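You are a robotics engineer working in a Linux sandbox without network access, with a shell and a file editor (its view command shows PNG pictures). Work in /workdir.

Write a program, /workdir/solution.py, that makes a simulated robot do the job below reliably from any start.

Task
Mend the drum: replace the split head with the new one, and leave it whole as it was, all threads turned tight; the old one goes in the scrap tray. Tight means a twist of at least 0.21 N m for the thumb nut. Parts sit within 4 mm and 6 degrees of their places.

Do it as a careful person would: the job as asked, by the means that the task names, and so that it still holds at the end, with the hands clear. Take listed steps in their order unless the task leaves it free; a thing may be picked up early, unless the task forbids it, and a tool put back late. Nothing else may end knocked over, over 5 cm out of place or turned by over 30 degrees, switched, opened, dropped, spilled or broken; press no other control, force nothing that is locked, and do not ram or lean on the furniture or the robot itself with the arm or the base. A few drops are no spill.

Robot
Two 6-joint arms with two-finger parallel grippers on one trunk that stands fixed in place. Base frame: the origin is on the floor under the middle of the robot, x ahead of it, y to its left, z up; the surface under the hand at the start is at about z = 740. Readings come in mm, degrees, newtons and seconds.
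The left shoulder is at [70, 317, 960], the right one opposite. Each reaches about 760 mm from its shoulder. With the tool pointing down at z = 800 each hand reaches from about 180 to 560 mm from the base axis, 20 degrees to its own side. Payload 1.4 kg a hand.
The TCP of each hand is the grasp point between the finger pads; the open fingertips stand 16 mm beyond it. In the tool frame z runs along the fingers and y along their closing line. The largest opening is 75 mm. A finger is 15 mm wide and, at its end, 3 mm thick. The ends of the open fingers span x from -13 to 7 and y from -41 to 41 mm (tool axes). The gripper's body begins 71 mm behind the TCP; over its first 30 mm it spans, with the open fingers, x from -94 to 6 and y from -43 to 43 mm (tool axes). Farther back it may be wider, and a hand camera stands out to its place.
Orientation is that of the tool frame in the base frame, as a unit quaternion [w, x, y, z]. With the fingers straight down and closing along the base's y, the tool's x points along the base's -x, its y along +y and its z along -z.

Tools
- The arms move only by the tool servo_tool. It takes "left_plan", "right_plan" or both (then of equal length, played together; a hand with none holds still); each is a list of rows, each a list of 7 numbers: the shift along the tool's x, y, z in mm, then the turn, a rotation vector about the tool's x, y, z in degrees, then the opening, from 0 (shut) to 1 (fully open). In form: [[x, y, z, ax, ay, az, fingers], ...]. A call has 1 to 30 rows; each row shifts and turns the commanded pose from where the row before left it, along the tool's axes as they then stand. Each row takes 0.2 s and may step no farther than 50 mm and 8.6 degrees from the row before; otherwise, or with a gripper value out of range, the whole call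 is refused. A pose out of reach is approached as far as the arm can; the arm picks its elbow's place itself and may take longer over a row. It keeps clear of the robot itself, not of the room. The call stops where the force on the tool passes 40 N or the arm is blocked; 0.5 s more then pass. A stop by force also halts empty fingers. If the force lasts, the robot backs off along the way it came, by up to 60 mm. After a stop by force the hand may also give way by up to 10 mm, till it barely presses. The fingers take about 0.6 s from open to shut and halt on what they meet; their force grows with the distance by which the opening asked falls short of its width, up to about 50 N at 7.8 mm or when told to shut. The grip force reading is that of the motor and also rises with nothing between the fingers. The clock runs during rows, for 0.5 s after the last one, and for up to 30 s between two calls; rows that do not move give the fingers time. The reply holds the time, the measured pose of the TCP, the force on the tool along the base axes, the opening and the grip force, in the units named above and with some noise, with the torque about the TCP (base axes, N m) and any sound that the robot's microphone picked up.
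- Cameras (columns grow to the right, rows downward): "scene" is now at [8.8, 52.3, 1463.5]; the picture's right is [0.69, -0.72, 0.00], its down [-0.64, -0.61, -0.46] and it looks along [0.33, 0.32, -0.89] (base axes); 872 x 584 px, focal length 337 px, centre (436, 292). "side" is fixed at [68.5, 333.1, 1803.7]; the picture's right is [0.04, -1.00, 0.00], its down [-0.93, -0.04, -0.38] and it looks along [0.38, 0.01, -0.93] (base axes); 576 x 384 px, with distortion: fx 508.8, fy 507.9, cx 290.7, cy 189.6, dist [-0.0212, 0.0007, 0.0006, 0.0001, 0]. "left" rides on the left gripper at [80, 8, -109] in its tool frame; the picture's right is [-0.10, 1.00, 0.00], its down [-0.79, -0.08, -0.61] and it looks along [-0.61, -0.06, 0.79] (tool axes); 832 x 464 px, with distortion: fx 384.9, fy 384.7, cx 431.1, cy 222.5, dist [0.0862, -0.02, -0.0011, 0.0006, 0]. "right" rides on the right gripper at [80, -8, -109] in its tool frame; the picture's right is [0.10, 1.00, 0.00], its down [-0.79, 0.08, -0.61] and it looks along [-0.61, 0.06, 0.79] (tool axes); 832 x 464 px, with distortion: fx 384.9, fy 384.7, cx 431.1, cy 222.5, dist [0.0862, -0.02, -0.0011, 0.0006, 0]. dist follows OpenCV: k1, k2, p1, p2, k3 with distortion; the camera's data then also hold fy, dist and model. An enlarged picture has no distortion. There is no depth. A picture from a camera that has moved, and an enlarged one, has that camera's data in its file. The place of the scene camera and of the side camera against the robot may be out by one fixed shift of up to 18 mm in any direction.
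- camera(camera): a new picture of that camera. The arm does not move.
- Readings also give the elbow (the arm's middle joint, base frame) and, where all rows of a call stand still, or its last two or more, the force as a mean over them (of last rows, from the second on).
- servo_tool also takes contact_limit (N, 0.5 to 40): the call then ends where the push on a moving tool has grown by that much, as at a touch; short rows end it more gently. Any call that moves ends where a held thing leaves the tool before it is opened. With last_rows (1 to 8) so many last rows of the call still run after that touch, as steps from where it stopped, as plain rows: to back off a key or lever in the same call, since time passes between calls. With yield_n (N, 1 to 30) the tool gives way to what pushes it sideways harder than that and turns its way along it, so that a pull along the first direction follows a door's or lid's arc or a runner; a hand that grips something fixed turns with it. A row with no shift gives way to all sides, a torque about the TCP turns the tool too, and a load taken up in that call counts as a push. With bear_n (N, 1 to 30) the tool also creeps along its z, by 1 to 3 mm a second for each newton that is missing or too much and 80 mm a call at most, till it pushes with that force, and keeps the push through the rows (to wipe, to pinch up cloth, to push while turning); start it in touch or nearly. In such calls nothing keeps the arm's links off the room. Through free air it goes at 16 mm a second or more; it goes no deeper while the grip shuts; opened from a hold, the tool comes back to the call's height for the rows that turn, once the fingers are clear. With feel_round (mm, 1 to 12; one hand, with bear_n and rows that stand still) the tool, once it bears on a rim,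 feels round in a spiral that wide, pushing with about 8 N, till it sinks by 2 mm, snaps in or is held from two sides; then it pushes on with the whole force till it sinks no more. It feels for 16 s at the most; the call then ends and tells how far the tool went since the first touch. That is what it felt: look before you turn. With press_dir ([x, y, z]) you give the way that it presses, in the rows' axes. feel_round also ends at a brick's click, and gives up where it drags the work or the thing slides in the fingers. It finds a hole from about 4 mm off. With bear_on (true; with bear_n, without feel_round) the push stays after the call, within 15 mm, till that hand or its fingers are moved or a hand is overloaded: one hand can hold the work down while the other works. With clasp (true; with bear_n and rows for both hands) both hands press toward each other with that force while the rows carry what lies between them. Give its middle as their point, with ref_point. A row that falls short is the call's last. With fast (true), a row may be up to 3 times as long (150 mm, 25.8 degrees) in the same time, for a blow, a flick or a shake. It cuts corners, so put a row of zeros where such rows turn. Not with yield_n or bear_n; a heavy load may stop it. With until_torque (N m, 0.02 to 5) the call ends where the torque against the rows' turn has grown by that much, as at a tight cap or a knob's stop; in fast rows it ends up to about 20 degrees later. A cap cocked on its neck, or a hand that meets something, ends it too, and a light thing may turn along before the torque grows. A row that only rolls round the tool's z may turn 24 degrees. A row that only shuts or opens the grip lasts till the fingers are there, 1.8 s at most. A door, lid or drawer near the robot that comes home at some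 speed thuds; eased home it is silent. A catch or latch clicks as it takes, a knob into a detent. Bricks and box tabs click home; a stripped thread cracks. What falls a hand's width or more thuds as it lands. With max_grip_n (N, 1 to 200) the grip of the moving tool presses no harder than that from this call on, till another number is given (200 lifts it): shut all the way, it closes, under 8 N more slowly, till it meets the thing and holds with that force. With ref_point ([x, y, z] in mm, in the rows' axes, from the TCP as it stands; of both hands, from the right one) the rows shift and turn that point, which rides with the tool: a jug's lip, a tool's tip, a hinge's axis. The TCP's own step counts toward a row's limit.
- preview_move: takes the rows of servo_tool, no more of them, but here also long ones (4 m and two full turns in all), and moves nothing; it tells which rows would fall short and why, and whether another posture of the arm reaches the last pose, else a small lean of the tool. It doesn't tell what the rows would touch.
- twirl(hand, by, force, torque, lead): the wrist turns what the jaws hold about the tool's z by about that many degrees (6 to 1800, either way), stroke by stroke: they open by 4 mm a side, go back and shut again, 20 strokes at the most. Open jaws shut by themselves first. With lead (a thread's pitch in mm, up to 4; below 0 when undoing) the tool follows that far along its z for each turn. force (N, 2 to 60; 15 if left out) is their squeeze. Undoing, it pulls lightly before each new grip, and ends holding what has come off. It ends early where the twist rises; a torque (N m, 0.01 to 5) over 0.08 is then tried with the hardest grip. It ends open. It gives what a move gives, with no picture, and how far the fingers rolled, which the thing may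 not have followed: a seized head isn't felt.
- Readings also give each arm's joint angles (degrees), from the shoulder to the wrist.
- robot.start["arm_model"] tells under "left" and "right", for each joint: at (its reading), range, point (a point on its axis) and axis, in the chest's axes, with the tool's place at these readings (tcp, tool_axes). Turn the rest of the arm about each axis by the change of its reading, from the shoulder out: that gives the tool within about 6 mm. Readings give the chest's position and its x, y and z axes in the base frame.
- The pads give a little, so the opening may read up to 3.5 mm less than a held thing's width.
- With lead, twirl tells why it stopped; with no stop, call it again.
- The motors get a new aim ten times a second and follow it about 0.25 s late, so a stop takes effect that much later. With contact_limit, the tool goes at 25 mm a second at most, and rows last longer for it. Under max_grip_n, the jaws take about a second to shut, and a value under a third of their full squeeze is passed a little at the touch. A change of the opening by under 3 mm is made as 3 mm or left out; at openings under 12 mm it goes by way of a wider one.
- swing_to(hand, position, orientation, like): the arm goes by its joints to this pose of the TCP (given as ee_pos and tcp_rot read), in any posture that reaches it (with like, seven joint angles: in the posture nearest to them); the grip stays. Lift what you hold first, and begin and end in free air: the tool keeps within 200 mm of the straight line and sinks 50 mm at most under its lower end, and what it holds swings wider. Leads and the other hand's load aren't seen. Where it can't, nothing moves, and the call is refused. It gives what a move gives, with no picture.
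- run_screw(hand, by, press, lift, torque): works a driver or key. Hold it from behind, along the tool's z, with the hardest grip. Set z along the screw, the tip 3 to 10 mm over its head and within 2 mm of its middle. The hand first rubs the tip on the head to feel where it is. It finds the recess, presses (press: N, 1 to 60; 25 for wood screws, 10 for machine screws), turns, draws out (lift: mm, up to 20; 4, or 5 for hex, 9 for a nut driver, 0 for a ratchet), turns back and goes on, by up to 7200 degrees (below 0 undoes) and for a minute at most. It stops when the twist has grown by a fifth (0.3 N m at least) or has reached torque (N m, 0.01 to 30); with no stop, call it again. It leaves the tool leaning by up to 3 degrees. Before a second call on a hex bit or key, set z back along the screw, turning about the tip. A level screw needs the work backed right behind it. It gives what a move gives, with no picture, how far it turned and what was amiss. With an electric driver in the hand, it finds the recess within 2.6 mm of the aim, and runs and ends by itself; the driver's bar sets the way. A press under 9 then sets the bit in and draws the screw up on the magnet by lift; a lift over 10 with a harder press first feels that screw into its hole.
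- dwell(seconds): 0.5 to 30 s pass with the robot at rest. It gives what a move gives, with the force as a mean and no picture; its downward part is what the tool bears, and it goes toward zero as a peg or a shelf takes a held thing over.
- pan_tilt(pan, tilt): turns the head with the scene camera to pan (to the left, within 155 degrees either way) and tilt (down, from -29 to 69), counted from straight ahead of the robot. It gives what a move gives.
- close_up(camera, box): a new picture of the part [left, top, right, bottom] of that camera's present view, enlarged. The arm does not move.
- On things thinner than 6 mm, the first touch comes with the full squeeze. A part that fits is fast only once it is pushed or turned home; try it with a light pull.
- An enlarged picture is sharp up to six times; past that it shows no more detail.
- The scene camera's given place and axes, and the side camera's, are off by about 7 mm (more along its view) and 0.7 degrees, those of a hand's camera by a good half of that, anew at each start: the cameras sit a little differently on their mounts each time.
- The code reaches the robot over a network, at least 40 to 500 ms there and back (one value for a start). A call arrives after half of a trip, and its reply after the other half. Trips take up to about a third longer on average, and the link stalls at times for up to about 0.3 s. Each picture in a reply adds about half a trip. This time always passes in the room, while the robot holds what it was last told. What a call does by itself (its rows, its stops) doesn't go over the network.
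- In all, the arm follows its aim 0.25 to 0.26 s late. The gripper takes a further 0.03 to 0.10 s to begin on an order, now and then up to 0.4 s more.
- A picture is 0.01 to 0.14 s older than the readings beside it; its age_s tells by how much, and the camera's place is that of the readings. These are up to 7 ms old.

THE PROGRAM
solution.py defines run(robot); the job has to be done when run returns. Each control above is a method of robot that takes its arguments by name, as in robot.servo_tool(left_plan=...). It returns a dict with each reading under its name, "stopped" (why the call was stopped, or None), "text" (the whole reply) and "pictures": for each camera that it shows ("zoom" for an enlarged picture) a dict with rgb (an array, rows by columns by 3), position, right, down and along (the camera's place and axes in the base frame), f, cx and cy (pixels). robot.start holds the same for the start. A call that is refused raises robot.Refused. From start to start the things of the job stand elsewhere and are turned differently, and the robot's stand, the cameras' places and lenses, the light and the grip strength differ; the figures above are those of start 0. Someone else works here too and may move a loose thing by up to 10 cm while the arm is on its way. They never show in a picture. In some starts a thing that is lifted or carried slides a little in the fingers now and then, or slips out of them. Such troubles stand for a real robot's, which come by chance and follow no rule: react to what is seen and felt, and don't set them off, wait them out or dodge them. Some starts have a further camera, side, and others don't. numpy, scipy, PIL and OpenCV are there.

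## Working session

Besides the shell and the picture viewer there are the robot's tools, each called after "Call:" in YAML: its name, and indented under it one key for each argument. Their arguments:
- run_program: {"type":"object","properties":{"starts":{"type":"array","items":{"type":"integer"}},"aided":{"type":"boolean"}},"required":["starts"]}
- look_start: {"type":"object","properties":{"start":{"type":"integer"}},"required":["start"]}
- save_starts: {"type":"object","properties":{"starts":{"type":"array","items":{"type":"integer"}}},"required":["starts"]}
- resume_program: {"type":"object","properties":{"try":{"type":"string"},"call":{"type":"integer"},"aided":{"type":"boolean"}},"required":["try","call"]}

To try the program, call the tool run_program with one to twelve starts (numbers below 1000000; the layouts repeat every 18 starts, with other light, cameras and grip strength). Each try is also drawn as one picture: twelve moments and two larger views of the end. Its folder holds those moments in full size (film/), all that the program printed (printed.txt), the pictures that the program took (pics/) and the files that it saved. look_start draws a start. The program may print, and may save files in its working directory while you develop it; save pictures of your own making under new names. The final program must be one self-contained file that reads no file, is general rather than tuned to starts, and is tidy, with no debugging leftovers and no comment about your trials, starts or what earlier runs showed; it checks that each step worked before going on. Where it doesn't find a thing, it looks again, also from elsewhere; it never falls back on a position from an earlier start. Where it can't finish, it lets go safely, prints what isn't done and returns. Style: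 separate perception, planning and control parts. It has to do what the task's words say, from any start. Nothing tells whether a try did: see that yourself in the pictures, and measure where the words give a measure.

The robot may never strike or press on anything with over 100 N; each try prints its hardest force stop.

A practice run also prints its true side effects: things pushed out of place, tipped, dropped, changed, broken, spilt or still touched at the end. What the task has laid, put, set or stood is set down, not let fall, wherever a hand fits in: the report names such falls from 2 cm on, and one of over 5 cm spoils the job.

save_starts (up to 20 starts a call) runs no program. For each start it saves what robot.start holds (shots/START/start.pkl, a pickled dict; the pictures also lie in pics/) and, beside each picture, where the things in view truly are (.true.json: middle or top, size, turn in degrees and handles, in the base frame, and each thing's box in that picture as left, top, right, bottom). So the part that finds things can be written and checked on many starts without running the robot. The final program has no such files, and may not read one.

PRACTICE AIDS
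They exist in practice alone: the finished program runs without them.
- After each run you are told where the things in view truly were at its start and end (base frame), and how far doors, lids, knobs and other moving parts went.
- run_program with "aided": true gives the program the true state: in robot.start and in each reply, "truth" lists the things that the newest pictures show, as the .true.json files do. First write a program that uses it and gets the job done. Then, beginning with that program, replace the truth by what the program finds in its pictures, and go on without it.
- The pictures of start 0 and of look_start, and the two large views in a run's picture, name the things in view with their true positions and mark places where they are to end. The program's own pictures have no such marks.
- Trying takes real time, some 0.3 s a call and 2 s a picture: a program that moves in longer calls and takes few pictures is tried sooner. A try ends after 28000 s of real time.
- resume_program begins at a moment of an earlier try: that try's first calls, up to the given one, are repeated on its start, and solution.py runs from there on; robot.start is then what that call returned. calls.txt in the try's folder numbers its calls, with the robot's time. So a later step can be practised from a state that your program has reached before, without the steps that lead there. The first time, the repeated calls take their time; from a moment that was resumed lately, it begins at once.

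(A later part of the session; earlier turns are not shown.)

```bash
cd /workdir && cat src/65_crew.py src/75_hoop.py src/80_heads.py
```

```text
# ======================================================================================
# Control: both arms together
# ======================================================================================

class Crew:
    """Both arms and the cameras. One arm works at a time while the other is parked at its side."""

    def __init__(self, robot):
        self.robot, self.world = robot, World()
        self.arms = {side: Arm(robot, side, self.world) for side in ("left", "right")}
        self.scene = SceneCamera(robot)
        self.eyes = Eyes(self.world, self.scene, list(self.arms.values()))
        self.arm, self.calibrated = None, set()

    @property
    def load(self):
        return self.arm and self.arm.load

    @property
    def reaches(self):
        """Of both arms, as they are with empty hands."""
        return [arm.reach.holding() for arm in self.arms.values()]

    @property
    def eye(self):
        """Where the scene camera is when it faces the drum."""
        return apply(turn(z=heading(self.world.place("drum")[:3, 3]) - self.scene.first[0]), self.scene.lens.pose[:3, 3])

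    def park(self, arm):
        goal = PARKED * [1 if arm.name == "left" else -1, 1, 1, 1, 1, 1]
        if np.abs(arm.aim - goal).max() > 3:
            if "drum" not in self.world.estimator.slots:
                arm.travel(np.r_[arm.aim[0], goal[1:]], rest=0)
            arm.travel(goal, rest=0)
        points = np.array([arm.kin.base, *arm.kin.frames(arm.q)[0], arm.tool[:3, 3]])
        balls = np.vstack([np.linspace(a, b, 4) for a, b in zip(points[1:3], points[2:4])] + [points[[0, 4, 5]]])
        for other in self.arms.values():
            if other is not arm:
                other.reach.other_arm = np.column_stack([balls, np.full(len(balls), 65)])

    def take_arm(self, side):
        """Make one arm the working one."""
        self.park(self.arms["right" if side == "left" else "left"])
        self.arm = self.arms[side]
        if side not in self.calibrated:
            self.calibrate(self.arm)
        return self.arm

    def overview(self, pan, tilt):
        """A picture of the table from above; pan counts from the way in which the head first looked."""
        self.scene.turn_to(self.scene.first[0] + pan, tilt)
        pic = self.scene.picture()
        box = glare_box(pic)
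        return self.scene.picture(box) if box else pic

    def overviews(self):
        """Pictures of the table from one place after another, with the arms out of the way."""
        for arm in self.arms.values():
            self.park(arm)
        yield self.overview(0, 60)
        if "side" in self.robot.start["pictures"]:
            yield head_picture(self.robot.camera(camera="side")["pictures"]["side"])
        for pan, tilt in ((25, 52), (-25, 52), (55, 45), (-55, 45)):
            yield self.overview(pan, tilt)

    def survey(self):
        """Find the drum, the new head, the tray, the leaflet and the table's top."""
        world = self.world
        for pic in self.overviews():
            drum = find_drum(pic, pic.pose)
            if drum is None:
                continue
            colours = Colours(pic, pic.pose, drum)
            head, tray = find_new_head(pic, pic.pose, colours, drum), find_tray(pic, pic.pose, colours)
            if head is not None and tray is not None:
                break
        else:
            raise Mishap("the drum, the new head and the tray are not all seen")
        round_things = [(drum, 118, 105), (head, 100, 47)]
        table, leaflet = map_table(pic, pic.pose, colours, round_things)
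        bounds = table_outline(table)
        for pan in (35, -35):
            pic = self.overview(pan, 58)
            table |= bounds & map_table(pic, pic.pose, Colours(pic, pic.pose, drum), round_things)[0]
        world.table, world.leaflet, world.surveyed = distance_from(~table), distance_from(leaflet), drum[:3, 3]
        world.estimator.put("drum", drum, (20, 20, 2))
        world.estimator.put("tray", tray, (20, 20, 2))
        world.stand("new head", levelled(head, TABLE + NEW_HEAD_LEVEL), (20, 20, 2))
        for mark in ("survey", "home"):
            world.estimator.mark(mark, "drum")
        for name in ("new head", "tray", "drum"):
            self.eyes.look(self.scene, name)

    def calibrate(self, arm):
        """Learn where the camera sits against the fingers, and the arm's errors from views round the drum."""
        views, fingers_seen = 0, False
        for turned, lean, distance in ((0, 10, 320), (50, 20, 260), (90, 0, 260), (0, 40, 250), (-50, 20, 260), (-90, 0, 260)):
            q = plan_view(arm.reach, arm.mount, self.world.place("drum", 80)[:3, 3], turned, distance, lean)
            if q is None:
                continue
            arm.travel(q, Arm.FULL_WIDTH)
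            if not fingers_seen:
                fit = locate(arm.picture(masked=False), Fingers(arm.width), inv(arm.given_mounts[0]),
                             np.diag(np.square([4, 4, 4, 0.3, 0.3, 0.3])))
                note('fingers', fit.support, untwist(inv(arm.given_mounts[0]) @ inv(fit.T)))  #DBG
                fingers_seen = fit.holds(0.5)
                arm.mount = inv(fit.T) if fingers_seen else arm.mount
            views += fingers_seen and self.eyes.look(arm, "drum")
        if views < 3:
            raise Mishap(f"the {arm.name} hand's camera does not find the drum")
        self.calibrated.add(arm.name)
        note('errors', self.world.estimator.x[self.world.estimator.slots[arm.name]][:18], 'drum', self.world.place("drum")[:2, 3])  #DBG

    def viewers(self, point, distance=320.0, lean=10.0):
        """Yields the scene camera and then, if the hands are empty, their cameras looking at a point from several sides."""
        if not self.load:
            self.park(self.arm)
        yield self.scene
        for side in sorted(self.calibrated, key=lambda side: side != self.arm.name) if not self.load else ():
            for turned in (0, 60, -60):
                q = plan_view(self.arms[side].reach, self.arms[side].mount, point, turned, distance, lean)
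                if q is not None:
                    self.take_arm(side).travel(q, Arm.FULL_WIDTH)
                    yield self.arm

    def find(self, name):
        """Look for a level thing near its last place and then widely, from one place after another."""
        return any(self.eyes.look(viewer, name, self.eyes.view_of(viewer, name, margin))
                   for viewer in self.viewers(self.world.place(name, 40)[:3, 3])
                   for margin in ((25, 130) if viewer is self.scene else (25,)))

    def fitted_pose(self, name):
        """The pose in the drum's frame of a part on the drum, seen with the hands clear; None if it is not there."""
        for viewer in itertools.islice(self.viewers(self.world.place("drum", 80)[:3, 3], 300, 30), 2):
            T = self.eyes.fitted_pose(viewer, name)
            if T is not None:
                return T
        return None

    def find_lost(self, name):
        """Find a part that is not where it was: back on the drum, or lying somewhere round its last place."""
        world, last = self.world, middle_of(SHAPES[name], self.world.lost[name])
        T = self.fitted_pose(name) if flat_distance(last, (world.place("drum") @ SEATS[name])[:3, 3]) < 45 else None
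        if T is not None and near_seat(name, T):
            world.fitted[name] = shift(z=THREAD * (name in NUTS)) @ SEATS[name]
        else:
            near = np.r_[last[:2], TABLE + world.ground(last) + 15]
            if not any(self.eyes.search(viewer, name, near, radius) for viewer in self.viewers(near)
                       for radius in ((130, 400) if viewer is self.scene else (160,))):
                raise Unfinished(f"the {name} is not found any more")
        del world.lost[name]
        if world.toppled(name) and name not in NUTS:
            near = middle_of(SHAPES[name], world.pose(name))
            any(viewer is not self.scene and self.eyes.search(viewer, name, near, 40) for viewer in self.viewers(near))

    def recover(self):
        """Back away from whatever went wrong and look at everything again."""
        arm, world = self.arm, self.world
        world.touch()
        arm.relax()
        if arm.load and not arm.gripping:
            world.lose(arm.load, arm.tool @ arm.load_pose)
            arm.unload()
        arm.back_off()
        self.find("drum")
        if self.load:
            return
        for name in ("tray", *world.standing):
            if name in AS_FOUND:
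                self.eyes.look(self.scene, name)
            elif not isinstance(SHAPES[name], Block) and not world.toppled(name):
                self.find(name)
        for name in set(NUTS) & set(world.fitted):
            if world.fitted[name][2, 3] > NUT_SEAT + THREAD - 1 and self.fitted_pose(name) is None:
                world.lose(name, world.pose(name))
        for name in list(world.lost):
            self.find_lost(name)

    def put_aside(self):
        """Set whatever the working hand holds down on a free part of the table."""
        arm, shape = self.arm, SHAPES[self.load]
        rim = apply(arm.tool @ arm.load_pose, shape.rim)
        low = np.r_[rim[:, :2].mean(0), rim[:, 2].min()]

        def grips(place):
            return [upright(*place, yaw) @ shift(*-low) @ arm.tool for yaw in range(0, 360, 20)]
        for _, T in itertools.islice(spots(arm.reach, free_places(self.world, shape.radius, 50, low), grips, 50), 1):
            arm.travel(arm.joints(shift(z=25) @ T))
            arm.lower(T)
            arm.relax()
            self.world.lay(arm.load, arm.tool @ arm.load_pose)
            arm.unload()


# ======================================================================================
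# The job: the hoop
# ======================================================================================

class HoopWork:
    """Carries the hoop by a pinch on its wall."""

    def __init__(self, crew, side):
        self.crew, self.world, self.eyes = crew, crew.world, crew.eyes
        self.arm = crew.take_arm(side)

    def take(self, grip):
        """Pinch the hoop however it lies, and lift it clear of the rods."""
        arm, world = self.arm, self.world
        name = "drum" if "hoop" in world.fitted else "hoop"
        arm.travel(arm.joints(world.pose("hoop") @ shift(z=35) @ grip), HOOP_CLEAR)
        self.eyes.confirm(arm, name)
        hoop = world.pose("hoop")
        arm.settle(hoop @ grip, 6, free=True)
        arm.hold("hoop", shift(y=arm.miss(hoop @ grip)[1]) @ inv(arm.tool) @ hoop)
        world.remove("hoop")
        rise = 38
        if flat_distance(hoop[:3, 3], world.place("drum")[:3, 3]) < 2 * ROD_CIRCLE:
            rise = max(rise, TABLE + ROD_TOP + 20 - apply(hoop, HOOP.rim)[:, 2].min())
            world.touch()
        arm.glide(shift(z=rise) @ arm.tool, step=4, opening=0, free=True)
        self.eyes.check_load(arm)

    def let_go(self):
        self.arm.relax()
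        self.arm.unload()
        self.arm.glide(shift(z=40) @ self.arm.tool, step=10, opening=HOOP_CLEAR)

    def set_down(self, spot):
        arm = self.arm
        arm.travel(arm.joints(shift(z=25) @ spot @ inv(arm.load_pose)))
        self.eyes.check_load(arm)
        if not arm.lower(spot @ inv(arm.load_pose)):
            raise Mishap("the hoop did not meet the table")
        self.world.stand("hoop", levelled(arm.tool @ arm.load_pose, TABLE))
        self.let_go()
        self.eyes.confirm(arm, "hoop")

    def measure(self, quarter):
        """The held hoop's pose in the drum's frame, and where each of its holes is against the foot of its rod."""
        arm = self.arm
        if arm.width < 1 or not self.eyes.sight(arm):
            self.eyes.check_load(arm)
            self.eyes.look(arm, "drum")
        off = inv(self.world.place("drum") @ quarter) @ arm.tool @ arm.load_pose
        return off, np.array([(off @ rod_pose(i) - rod_pose(i))[:3, 3] for i in range(4)])

    def put_on(self, quarter):
        """Thread the four ears over the rods."""
        arm, world, lead = self.arm, self.world, np.eye(4)

        def goal(height):
            return world.place("drum", height) @ quarter @ lead @ inv(arm.load_pose)

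        self.eyes.look(self.eyes.scene, "drum")
        arm.travel(arm.joints(goal(ROD_TOP + 25)))
        self.eyes.check_load(arm)
        for attempt in range(12):
            self.measure(quarter)
            arm.glide(goal(ROD_TOP + 8), step=3)
            off, holes = self.measure(quarter)
            note('HOVER', attempt, holes.ravel())  #DBG
            if np.linalg.norm(holes[:, :2], axis=1).max() < 1.6 + 0.15 * attempt:
                arm.glide(goal(ROD_TOP - 3), step=2)
                arm.wind(goal(ROD_TOP - 3), ROD_TOP - HOOP_SEAT + 1, 1.5 + 0.1 * attempt, 2)
                world.touch()
                holes = self.measure(quarter)[1]
                note('DOWN', attempt, holes.ravel(), arm.force)  #DBG
                if holes[:, 2].max() < ROD_TOP - 8 and holes[:, 2].mean() < HOOP_SEAT + 5:
                    world.fitted["hoop"] = SEATS["hoop"]
                    self.let_go()
                    return
            lead = lead @ upright(-0.6 * off[0, 3], -0.6 * off[1, 3], 0, -0.6 * heading(off[:, 0]))
            arm.glide(goal(ROD_TOP + 25), step=6)
        raise Mishap("the hoop does not go over the rods")


# ======================================================================================
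# The job: the heads
# ======================================================================================

class HeadWork:
    """Carries a head by its edge, with the hand coming from the side."""

    def __init__(self, crew, name, source, target):
        self.world, self.eyes, self.name = crew.world, crew.eyes, name
        if crew.load:
            roll = 90 if crew.arm.load_pose[1, 2] * tool_turn(0, 90, 90)[2, 1] > 0 else -90
            self.taking = self.leaving = plan_side_grip(self.world, crew.arm.reach.holding(), roll, target)[1]
        else:
            _, self.taking, self.leaving = plan_head_move(self.world, crew.reaches, source, target)
        if self.leaving is None:
            raise Mishap(f"no arm can carry the {name} from the {source} to the {target}")
        fresh = self.leaving.side not in crew.calibrated
        self.arm = crew.take_arm(self.leaving.side)
        if fresh and not crew.load:
            _, *grips = plan_head_move(self.world, [self.arm.reach], source, target)
            self.taking, self.leaving = grips if grips[1] else (self.taking, self.leaving)
        note('HEAD', source, self.taking.side, self.taking.roll, self.taking.azimuth, self.taking.pitch, self.leaving.azimuth, self.leaving.pitch, 't', self.arm.reply['t'])  #DBG

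    def enter(self, name, level, depth):
        """Bring the open fingers round the head's edge; returns where that edge is."""
        arm, grip = self.arm, self.taking

        def edge():
            return grip.edge(self.world.place(name, level)[:3, 3])
        arm.travel(arm.joints(grip.pose(edge() + 25 * UP, -25, HEAD_CLEAR)), HEAD_CLEAR)
        self.eyes.confirm(arm, name)
        arm.glide(grip.pose(edge() - 4 * UP, -20, HEAD_CLEAR), step=6, free=True)
        self.eyes.look(arm, name, doubts=Eyes.DOUBTS[:2])
        T = grip.pose(edge() - 4 * UP, depth, HEAD_CLEAR)
        arm.glide(T, step=4)
        note('   enter miss', arm.miss(T), arm.force)  #DBG
        if np.linalg.norm(arm.miss(T)) > 9:
            raise Mishap(f"the fingers did not get round the {self.name}")
        return edge()

    def lift(self, depth, rise, step):
        """Close on the head, which then lies flat between the pads, and raise it."""
        arm, flat = self.arm, SideGrip(self.arm.name, self.taking.roll, 0, 0)
        arm.hold(self.name, inv(flat.pose(flat.edge(np.zeros(3)), depth, HEAD_HEIGHT)))
        self.world.remove(self.name)
        arm.glide(shift(z=rise) @ arm.tool, step=step, opening=0, free=True)
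        self.eyes.check_load(arm)

    def take_from_shell(self):
        self.enter("drum", HEAD_SEAT, SHALLOW - 2)
        self.world.touch()
        self.lift(SHALLOW, 160 * np.sin(np.radians(self.taking.pitch)) + 30, 5)

    def take_from_rest(self):
        arm, world, grip = self.arm, self.world, self.taking
        q = plan_view(arm.reach, arm.mount, world.place(self.name, 40)[:3, 3], 0, 280, 40)
        if q is not None:
            arm.travel(q, Arm.FULL_WIDTH)
            self.eyes.confirm(arm, self.name)
        edge = self.enter(self.name, NEW_HEAD_LEVEL, DEEP)
        arm.glide(grip.pose(edge + 135 * np.sin(np.radians(grip.pitch)) * UP, DEEP, HEAD_HEIGHT), step=4)
        world.stand("rest", world.place(self.name))
        self.lift(DEEP, 45, 8)

    def open(self):
        """Let the held head down on the lower finger."""
        self.arm.unload()
        self.arm.grip(24)
        self.arm.grip(HEAD_CLEAR)

    def leave_in_tray(self):
        """Stand the far edge on the tray's floor, then lower the near edge on the lower finger."""
        arm, world, grip = self.arm, self.world, self.leaving

        def touching():
            T = grip.pose(tray_edge(world, grip), SHALLOW, HEAD_HEIGHT)
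            return shift(z=TABLE + TRAY_FLOOR - apply(T @ arm.load_pose, HEAD.rim)[:, 2].min()) @ T
        self.eyes.look(self.eyes.scene, "tray")
        arm.travel(arm.joints(shift(z=35) @ touching()))
        self.eyes.check_load(arm)
        self.eyes.confirm(arm, "tray")
        arm.glide(shift(z=-5) @ touching(), step=5)
        edge, rises = tray_edge(world, grip), np.arange(10.0, 30, 3)
        self.open()
        free = arm.reach.ease([grip.pose(edge + rise * UP, SHALLOW, HEAD_CLEAR) for rise in rises], HEAD_CLEAR) > 3
        rise = rises[np.argmax(free)] if free.any() else rises[-1]
        world.stand(self.name, shift(*(edge + HEAD_RADIUS * grip.ahead)), (8, 8, 1))
        arm.glide(grip.pose(edge + rise * UP, SHALLOW, HEAD_CLEAR), step=5)
        arm.glide(grip.pose(edge + (rise + 4) * UP, -12, HEAD_CLEAR), step=4)
        arm.glide(grip.pose(edge + 70 * UP, -12, HEAD_CLEAR), step=10)

    def lay_on_shell(self):
        """Hook the far side of the collar over the shell, then let the near side down on the lower finger."""
        arm, world, grip = self.arm, self.world, self.leaving

        def hooking(beyond, above):
            """The tool pose that has the collar's far lip so far beyond and above the shell's far rim."""
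            lying = grip.turn @ arm.load_pose
            lip = apply(lying, SHELL_RADIUS * unit((grip.ahead @ lying[:3, :3]) * [1, 1, 0]))
            return shift(*(world.place("drum", SHELL_TOP + above)[:3, 3] + (SHELL_RADIUS + beyond) * grip.ahead - lip)) @ grip.turn
        self.eyes.look(self.eyes.scene, "drum")
        arm.travel(arm.joints(hooking(4, 35)))
        for above in (10, -10):
            self.eyes.check_load(arm)
            self.eyes.look(arm, "drum", doubts=Eyes.DOUBTS[:2])
            self.eyes.sight(arm)
            arm.glide(hooking(4, above), step=4)
        arm.glide(hooking(-1, -11), step=2)
        world.touch()
        world.fitted[self.name] = SEATS[self.name]
        self.open()
        edge = grip.edge(world.place("drum", HEAD_SEAT)[:3, 3])
        over_rim = SHELL_TOP - HEAD_SEAT + 6
        for rise, depth, step in ((over_rim + DEEP * np.sin(np.radians(grip.pitch)), DEEP, 4), (over_rim, 4, 3), (-3, 4, 3),
                                  (-3, -20, 5), (30, -25, 10)):
            arm.glide(grip.pose(edge + rise * UP, depth, HEAD_CLEAR), step=step)
```

```bash
cd /workdir && cat src/45_plans.py
```

```text
# ======================================================================================
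# Planning: grips, strokes and parking places
# ======================================================================================

PINCH = np.array([-1.0, 0.0, 10.0])     # where the pads take a small thing, in the tool's frame
TIPS = np.array([0.5, 0.0, 16.0])       # the middle between the fingertips
KNOB_GRIP, BARREL_GRIP = 32.7, 8.0      # heights of the pinch over a nut's foot
NUT_CLEAR, NUT_WIDE = 42.0, 55.0        # openings at which the fingers pass round a knob on its rod, and on the table
ASIDE = (0, -25, 25, -50, 50, -80, 80)  # turns of a hand away from its arm's own line, the handiest first


def nut_grip(foot, azimuth, lean):
    return shift(*(foot + KNOB_GRIP * UP)) @ tool_turn(azimuth, lean) @ shift(*-PINCH)


def held_lean(load_pose):
    """The lean of the hand at which a nut that it holds is upright."""
    return np.degrees(np.arctan2(-load_pose[0, 2], -load_pose[2, 2]))


def carrying(load_pose, place, azimuth, lying=False):
    """The tool pose that has a held nut standing, or lying along the azimuth, at a place."""
    lean = held_lean(load_pose)
    R = tool_turn(azimuth, lean - 90 * np.sign(lean) * lying)
    if not lying:
        R = turn(*np.degrees(np.cross((R @ load_pose)[:3, 2], UP))) @ R
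    nut = R @ load_pose
    return shift(*(place - np.r_[middle_of(NUT, nut)[:2], apply(nut, NUT.rim)[:, 2].min()])) @ R


class Pinch:
    """How a loose nut is taken: by which arm, at what azimuth and lean of the hand, and how far from its foot."""

    def __init__(self, side, azimuth, lean, height=KNOB_GRIP):
        self.side, self.azimuth, self.lean, self.height = side, azimuth, lean, height

    def pose(self, nut):
        square = wrap(heading(nut[:, 2]) - self.azimuth, 180) * (abs(nut[2, 2]) < 0.95)
        return shift(*apply(nut, self.height * UP)) @ tool_turn(self.azimuth + square, self.lean) @ shift(*-PINCH)

    def held(self, T):
        """A nut's pose in the tool's frame once the fingers have centred it and turned it square to them."""
        return shift(*(apply(T, self.height * UP) * [1, 0, 1])) @ inv(tool_turn(0, held_lean(T))) @ shift(z=-self.height)


class Strokes:
    """How a nut is turned: by which arm, at what lean of the hand, and between which azimuths."""

    def __init__(self, side, lean, lo, hi):
        self.side, self.lean, self.lo, self.hi = side, lean, lo, hi
        self.middle, self.span = (lo + hi) / 2, hi - lo


def plan_strokes(world, reaches, i):
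    """The longest stroke on the nut of one rod, with a hand as upright as can be; None if there is none."""
    options = []
    for reach, lean in itertools.product(reaches, (0, 8, 16, 24, 30, 36, -10)):
        azimuths = heading(world.rod(i) - reach.kin.base) + np.arange(-105, 106, 5.0)
        ok = np.ones(len(azimuths), bool)
        for height, slack in ((NUT_SEAT, 0), (NUT_SEAT, 12), (NUT_SEAT + 24, 0)):
            foot = world.rod(i, height) + slack * direction(azimuths.mean())
            q = reach.joints(np.array([nut_grip(foot, a, lean) for a in azimuths]))
            ok &= reach.room(q, NUT_CLEAR, [f"rod {i}", f"knob {i}"], margin=5) > 1.5
        ends = np.flatnonzero(np.diff(np.r_[0, ok, 0])).reshape(-1, 2)
        options += [Strokes(reach.side, lean, azimuths[a], azimuths[b - 1]) for a, b in ends if b - a > 8]
    return max(options, key=lambda s: s.span - 1.5 * abs(s.lean), default=None)


def pinch_ease(world, reach, name, pinches):
    poses = np.array([pinch.pose(world.pose(name)) for pinch in pinches])
    return np.minimum(reach.ease(poses, NUT_WIDE, [name]), reach.ease(shift(z=30) @ poses, NUT_WIDE, [name]))


def plan_slip(world, reach, i, load_pose):
    """The azimuth at which a hand best lowers a held nut over its rod; None if it cannot."""
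    if not -14 < held_lean(load_pose) < 38:
        return None
    aside = np.arange(-100, 101, 10.0)
    azimuths = heading(world.rod(i) - reach.kin.base) + aside
    poses = [[carrying(load_pose, world.rod(i, height), a) for a in azimuths] for height in (NUT_SEAT, ROD_TOP + 30)]
    ease = reach.holding().ease(poses, NUT_CLEAR, [f"rod {i}"]).min(0)
    return azimuths[np.argmax(np.minimum(ease, 10) - np.abs(aside) / 25)] if ease.max() > 4 else None


def plan_fetch(world, reaches, i):
    """A pinch on a standing nut with which it can be lowered over its rod; None if there is none.
    The arm that will turn the nut is preferred, and a lean at which its camera sees the barrel."""
    turner = getattr(plan_strokes(world, reaches, i), "side", None)
    for reach in sorted(reaches, key=lambda reach: reach.side != turner):
        line = heading(world.place(NUTS[i])[:3, 3] - reach.kin.base)
        for lean in (16, 8, 24, 32, 0, -10):
            pinches = [Pinch(reach.side, line + aside, lean) for aside in ASIDE]
            ease = pinch_ease(world, reach, NUTS[i], pinches)
            if ease.max() > 3 and plan_slip(world, reach, i, inv(nut_grip(np.zeros(3), 0, lean))) is not None:
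                return pinches[np.argmax(ease > min(ease.max() - 1, 10))]
    return None


def plan_righting(world, reaches, name):
    """The pinch on a nut, however it lies, that leaves it nearest to upright in the hand; None if there is none."""
    nut, options = world.pose(name), []
    for reach in reaches:
        line = heading(nut[:3, 3] - reach.kin.base)
        azimuths = line + np.array(ASIDE) if abs(nut[2, 2]) >= 0.95 else heading(nut[:, 2]) + np.array([0, 180])
        height = BARREL_GRIP if tilt_of(nut) > 120 else KNOB_GRIP - 2
        pinches = [Pinch(reach.side, azimuth, lean, height) for azimuth in azimuths for lean in range(-45, 46, 3)]
        for pinch, ease in zip(pinches, pinch_ease(world, reach, name, pinches)):
            lean = held_lean(inv(pinch.pose(nut)) @ nut)
            if ease > 1.5 and abs(lean) < 140:
                options.append((abs(lean - 3) - min(ease, 6), pinch))
    return min(options, key=lambda option: option[0])[1] if options else None


def plan_nut_order(world, reaches, side, rods, crosswise=False):
    """An order of the rods that changes arms least often, beginning with the arm on the given side."""
    sides = {i: getattr(plan_strokes(world, reaches, i), "side", None) for i in rods}

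    def cost(order):
        used = [side, *(sides[i] for i in order)]
        crossing = len(order) < 4 or abs(order[0] - order[1]) == 2
        return sum(a != b for a, b in zip(used[:-1], used[1:])) + 9 * (crosswise and not crossing)
    return min(itertools.permutations(rods), key=cost)


def plan_view(reach, mount, target, turned=0.0, distance=250.0, lean=10.0):
    """Joint values from which the hand's camera has the target beyond its fingertips; None if there are none.
    turned counts from the arm's own line to the target."""
    sight, line = rotvec((0, -28, 0)) @ UP, heading(target - reach.kin.base)
    options = [(abs(a) / 15 + abs(b - lean) / 10 + abs(d) / 25, tool_turn(line + turned + a, b), distance + d)
               for a in (0, -20, 20, -45, 45) for b in (-10, 0, 10, 20, 30, 40, 50, 60) for d in (0, -30, 30, -60, 60, 110)]
    options.sort(key=lambda option: option[0])
    q = reach.joints(np.array([shift(*(target - apply(R, mount[:3, 3] + d * sight))) @ R for _, R, d in options]))
    good = np.flatnonzero(reach.room(q, 75) > 20)
    return q[good[0]] if len(good) else None


def free_places(world, radius, height, near, keep_out=()):
    """Bare places on the table for a round thing, the handiest first; keep_out holds balls that the arms need."""
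    places = np.dstack([TopView.GRID, np.full(TopView.CELLS, TABLE)])[::3, ::3].reshape(-1, 3)
    edge = TopView.lookup(world.table, world.on_map(places)) - radius
    bare = (edge > 12) & (np.abs(apply(inv(world.place("tray")), places)).max(1) > TRAY_HALF)
    places, edge = places[bare], edge[bare]
    gap = world.clearance(np.column_stack([places + 15 * UP, np.full(len(places), radius)]), ["table"]) - 35
    for x in (x for x in keep_out if x[2] - x[3] < TABLE + height + 40):
        beside = np.hypot(*(places - x[:3]).T[:2]) - radius
        gap = np.minimum(gap, corner_distance(beside - 15, x[2] - TABLE - height) - x[3] - 12)
    cost = np.linalg.norm(places - near, axis=1) - 3 * np.minimum(edge, 70) - 3 * np.minimum(gap, 30) - 12 * np.minimum(gap, 0)
    return places[gap > -25][np.argsort(cost[gap > -25])]


def spots(reach, places, grips, width, apart=80.0):
    """Yields places where a held thing can be set down, well apart, each with the tool pose for it.
    grips(place) lists the tool poses to choose from."""
    places = places[np.linalg.norm(places - reach.kin.base, axis=1) < 760]
    while len(places):
        poses = np.array(grips(places[0]))
        ease = np.minimum(reach.ease(poses, width, ["table"]), reach.ease(shift(z=50) @ poses, width))
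        ease *= reach.holding().ease(poses, width) > 2
        if ease.max() > 8:
            yield places[0], poses[np.argmax(ease > min(ease.max() - 1, 12))]
        places = places[np.linalg.norm(places - places[0], axis=1) > (apart if ease.max() > 8 else 15)]


def plan_nut_spot(world, reach, load_pose, near, keep_out):
    """(place, azimuth, lying) for setting a held nut down; None if there is no place. A nut that the hand cannot
    stand upright is laid across the arm's line, from where a second pinch can."""
    places = free_places(world, KNOB_RADIUS + 10, NUT_HEIGHT, near, keep_out)
    for lying, asides in ((False, ASIDE), (True, (-80, 80, -55, 55))):
        def grips(place):
            return [carrying(load_pose, place, heading(place - reach.kin.base) + aside, lying) for aside in asides]
        if abs(abs(held_lean(load_pose)) - 90 * lying) < 55:
            for place, T in spots(reach, places, grips, NUT_WIDE + 5):
                return place, heading(T[:, 1]) - 90, lying
    return None


# --- the hoop

HOOP_CLEAR = 24.0                       # opening at which the fingers pass on both sides of the hoop's wall
FITTED = ("drum", "fitted hoop", *(f"knob {i}" for i in range(4)))


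def hoop_grips(lean):
    """Tool poses in the hoop's frame that pinch its wall from above between two ears, the best first."""
    at = shift(HOOP_WALL, 0, 10.5 + 5 * np.sin(np.radians(lean)))
    return np.array([quarter @ turn(z=45 + aside) @ at @ tool_turn(way, lean) @ shift(*-TIPS)
                     for aside in (0, -15, 15) for way in (90, -90) for quarter in QUARTERS])


def hoop_ease(reach, poses, ignore):
    return np.minimum(reach.ease(poses, HOOP_CLEAR, ignore), reach.ease(shift(z=45) @ poses, HOOP_CLEAR, ignore))


def hoop_merit(world, reach, poses, eye):
    """How well tool poses suit the hoop on the drum: they are free, and the scene camera sees past the arm."""
    ease = hoop_ease(reach, poses, FITTED)
    hidden = reach.hidden_share(shift(z=25) @ poses, apply(world.place("drum", ROD_TOP), HOOP.rim), eye)
    return np.where(ease > 5, ease - 30 * hidden, -np.inf)


def quarter_merits(world, reach, grips, eye):
    """The merit of each grip for each quarter turn of the hoop on the drum; its former turn is preferred."""
    drum = world.place("drum", HOOP_SEAT)
    return np.array([hoop_merit(world, reach, drum @ quarter @ grips, eye) - 8 * (k > 0) for k, quarter in enumerate(QUARTERS)])


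def plan_hoop_quarter(world, reach, grip, eye):
    return QUARTERS[quarter_merits(world, reach, grip[None], eye).argmax()]


def hoop_takes(world, reach, eye):
    """Yields (cost, grip) for each lean at which a hand can take the hoop from where it lies and work at the drum."""
    ignore = FITTED if "hoop" in world.fitted else ["hoop"]
    for lean in (0, 15, 30):
        grips = hoop_grips(lean)
        ease = hoop_ease(reach, world.pose("hoop") @ grips, ignore)
        merit = quarter_merits(world, reach, grips, eye).max(0) + np.minimum(ease - 8, 0) - np.arange(len(grips)) / 16
        merit[ease < 3] = -np.inf
        if merit.max() > -np.inf:
            yield lean / 3 - merit.max() / 2, grips[merit.argmax()]


def plan_hoop_take(world, reaches, eye):
    """(side, grip) for taking the hoop; None if no arm can."""
    options = [(cost, reach.side, grip) for reach in reaches for cost, grip in hoop_takes(world, reach, eye)]
    note('  hoop take', [(round(o[0]), o[1][0]) for o in options])  #DBG
    return min(options, key=lambda option: option[0])[1:] if options else None


# --- the heads

class SideGrip:
    """A hand that points at a head from the side and a little from above, one finger over its edge and one under it."""

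    def __init__(self, side, roll, azimuth, pitch):
        self.side, self.roll, self.azimuth, self.pitch = side, roll, azimuth, pitch
        self.ahead, self.turn = direction(azimuth), tool_turn(azimuth, 90 - pitch, roll)

    def edge(self, centre):
        return centre - HEAD_RADIUS * self.ahead

    def pose(self, edge, depth, width):
        """The tool pose that has a point on the lower pad, so far behind its tip, at an opening."""
        return shift(*edge) @ self.turn @ shift(-TIPS[0], np.sign(self.turn[2, 1]) * width / 2, depth - TIPS[2])


HEAD_CLEAR = 34.0                       # opening at which the fingers pass round a head's edge
HEAD_WAYS = (("drum", "tray"), ("rest", "drum"))
SHALLOW, DEEP = 8.0, 18.0               # how far the lower finger reaches under a head on the shell, and on its rest


def tray_edge(world, grip):
    """Where the near edge of a head lies when the head is at the tray's far side."""
    tray = world.place("tray", TRAY_FLOOR)
    room = (TRAY_HALF - 10 - HEAD_RADIUS) / np.abs(grip.ahead @ tray[:3, :2]).max()
    return grip.edge(tray[:3, 3] + room * grip.ahead)


def head_stations(world, where, grip):
    """The tool poses that the hand passes through as it takes or leaves a head, and what it may touch there."""
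    if where == "drum":
        edge, ignore = grip.edge(world.place("drum", HEAD_SEAT)[:3, 3]), FITTED
        steps = (-4, SHALLOW), (-4, -20), (25, -25), (160 * np.sin(np.radians(grip.pitch)) + 20, DEEP)
    elif where == "rest":
        edge, ignore = grip.edge(world.place("new head", NEW_HEAD_LEVEL)[:3, 3]), ("new head", *FITTED[1:])
        steps = (-4, DEEP), (-4, -20), (25, -25), (70, DEEP)
    else:
        edge, ignore = tray_edge(world, grip), FITTED[1:]
        steps = (2 * HEAD_RADIUS * np.sin(np.radians(grip.pitch)) + 35, SHALLOW), (25, SHALLOW), (32, -12), (70, -12)
    return [grip.pose(edge + rise * UP, depth, HEAD_CLEAR) for rise, depth in steps], ignore


def plan_side_grip(world, reach, roll, where):
    """(cost, grip) of the flattest free side grip at the drum, the rest or the tray."""
    best = np.inf, None
    for pitch in {"drum": (10, 14, 18, 22, 26), "rest": (10, 14, 18, 22), "tray": (20, 26, 32, 38, 44, 50)}[where]:
        grips = [SideGrip(reach.side, roll, azimuth, pitch) for azimuth in range(-150, 151, 3)]
        stations = [head_stations(world, where, grip) for grip in grips]
        ease = reach.ease([poses for poses, _ in stations], HEAD_CLEAR, stations[0][1]).min(1)
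        ease = np.minimum(ease, (np.roll(ease, 1) + ease + np.roll(ease, -1)).clip(0) / 3 + 1)
        cost = pitch / (3 if where == "tray" else 1) - 1.5 * min(ease.max(), 9)
        if ease.max() > 2.5 and cost < best[0]:
            best = cost, grips[ease.argmax()]
        if ease.max() >= 9:
            break
    return best


def plan_head_move(world, reaches, source, target):
    """(cost, grip, grip): the side grips of one arm at the two ends of a head's way; None where there are none."""
    options = [(999.0, None, None)]
    for reach, roll in itertools.product(reaches, (-90, 90)):
        cost, take = plan_side_grip(world, reach, roll, source)
        if take:
            more, leave = plan_side_grip(world, reach, roll, target)
            options.append((cost + more, take, leave))
    return min(options, key=lambda option: option[0])


def head_room(world, reaches):
    """Balls for the room that the hands and the heads will need as the heads are changed."""
    balls = [np.zeros((0, 4))]
    for way in HEAD_WAYS:
        for where, grip in zip(way, filter(None, plan_head_move(world, reaches, *way)[1:])):
            reach = next(reach for reach in reaches if reach.side == grip.side)
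            balls += list(reach.balls(reach.joints(np.array(head_stations(world, where, grip)[0])), HEAD_CLEAR))
            note('  head plan', where, grip.side, grip.roll, grip.azimuth, grip.pitch)  #DBG
    return np.vstack(balls)


def plan_hoop_spot(world, reaches, side, grip, start):
    """(cost, pose) of the place on the table where a hand, coming from a tool pose, parks the hoop so that it least
    hinders the change of heads."""
    carrier = next(reach for reach in reaches if reach.side == side).holding(rim_balls(HOOP, inv(grip)))
    places = free_places(world, EAR_REACH - 12, HOOP_HEIGHT, world.place("drum")[:3, 3])
    found = spots(carrier, places, lambda place: [upright(*place, yaw) @ grip for yaw in range(0, 360, 20)], HOOP_CLEAR)
    options = [(np.inf, None)]
    for rank, (_, T) in enumerate(itertools.islice(found, 3)):
        cost = 2 * rank + 60 * (not carrier.goes_plainly(start, shift(z=25) @ T))
        world.stand("hoop's place", T @ inv(grip))
        options.append((cost + sum(plan_head_move(world, reaches, *way)[0] for way in HEAD_WAYS), T @ inv(grip)))
        world.remove("hoop's place")
    return min(options, key=lambda option: option[0])


def plan_hoop(world, reaches, eye):
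    """(side, grip, the hoop's pose on the table) for taking the hoop off the drum; None if no arm can."""
    options = []
    for reach in reaches:
        for cost, grip in hoop_takes(world, reach, eye):
            more, spot = plan_hoop_spot(world, reaches, reach.side, grip, shift(z=60) @ world.pose("hoop") @ grip)
            options += [(cost + more, reach.side, grip, spot)] * (spot is not None)
            if any(option[1] == reach.side for option in options) and min(option[0] for option in options) < 16:
                break
    note('  hoop options', [(round(o[0]), o[1][0], o[3][:2, 3].round()) for o in options])  #DBG
    return min(options, key=lambda option: option[0])[1:] if options else None
```

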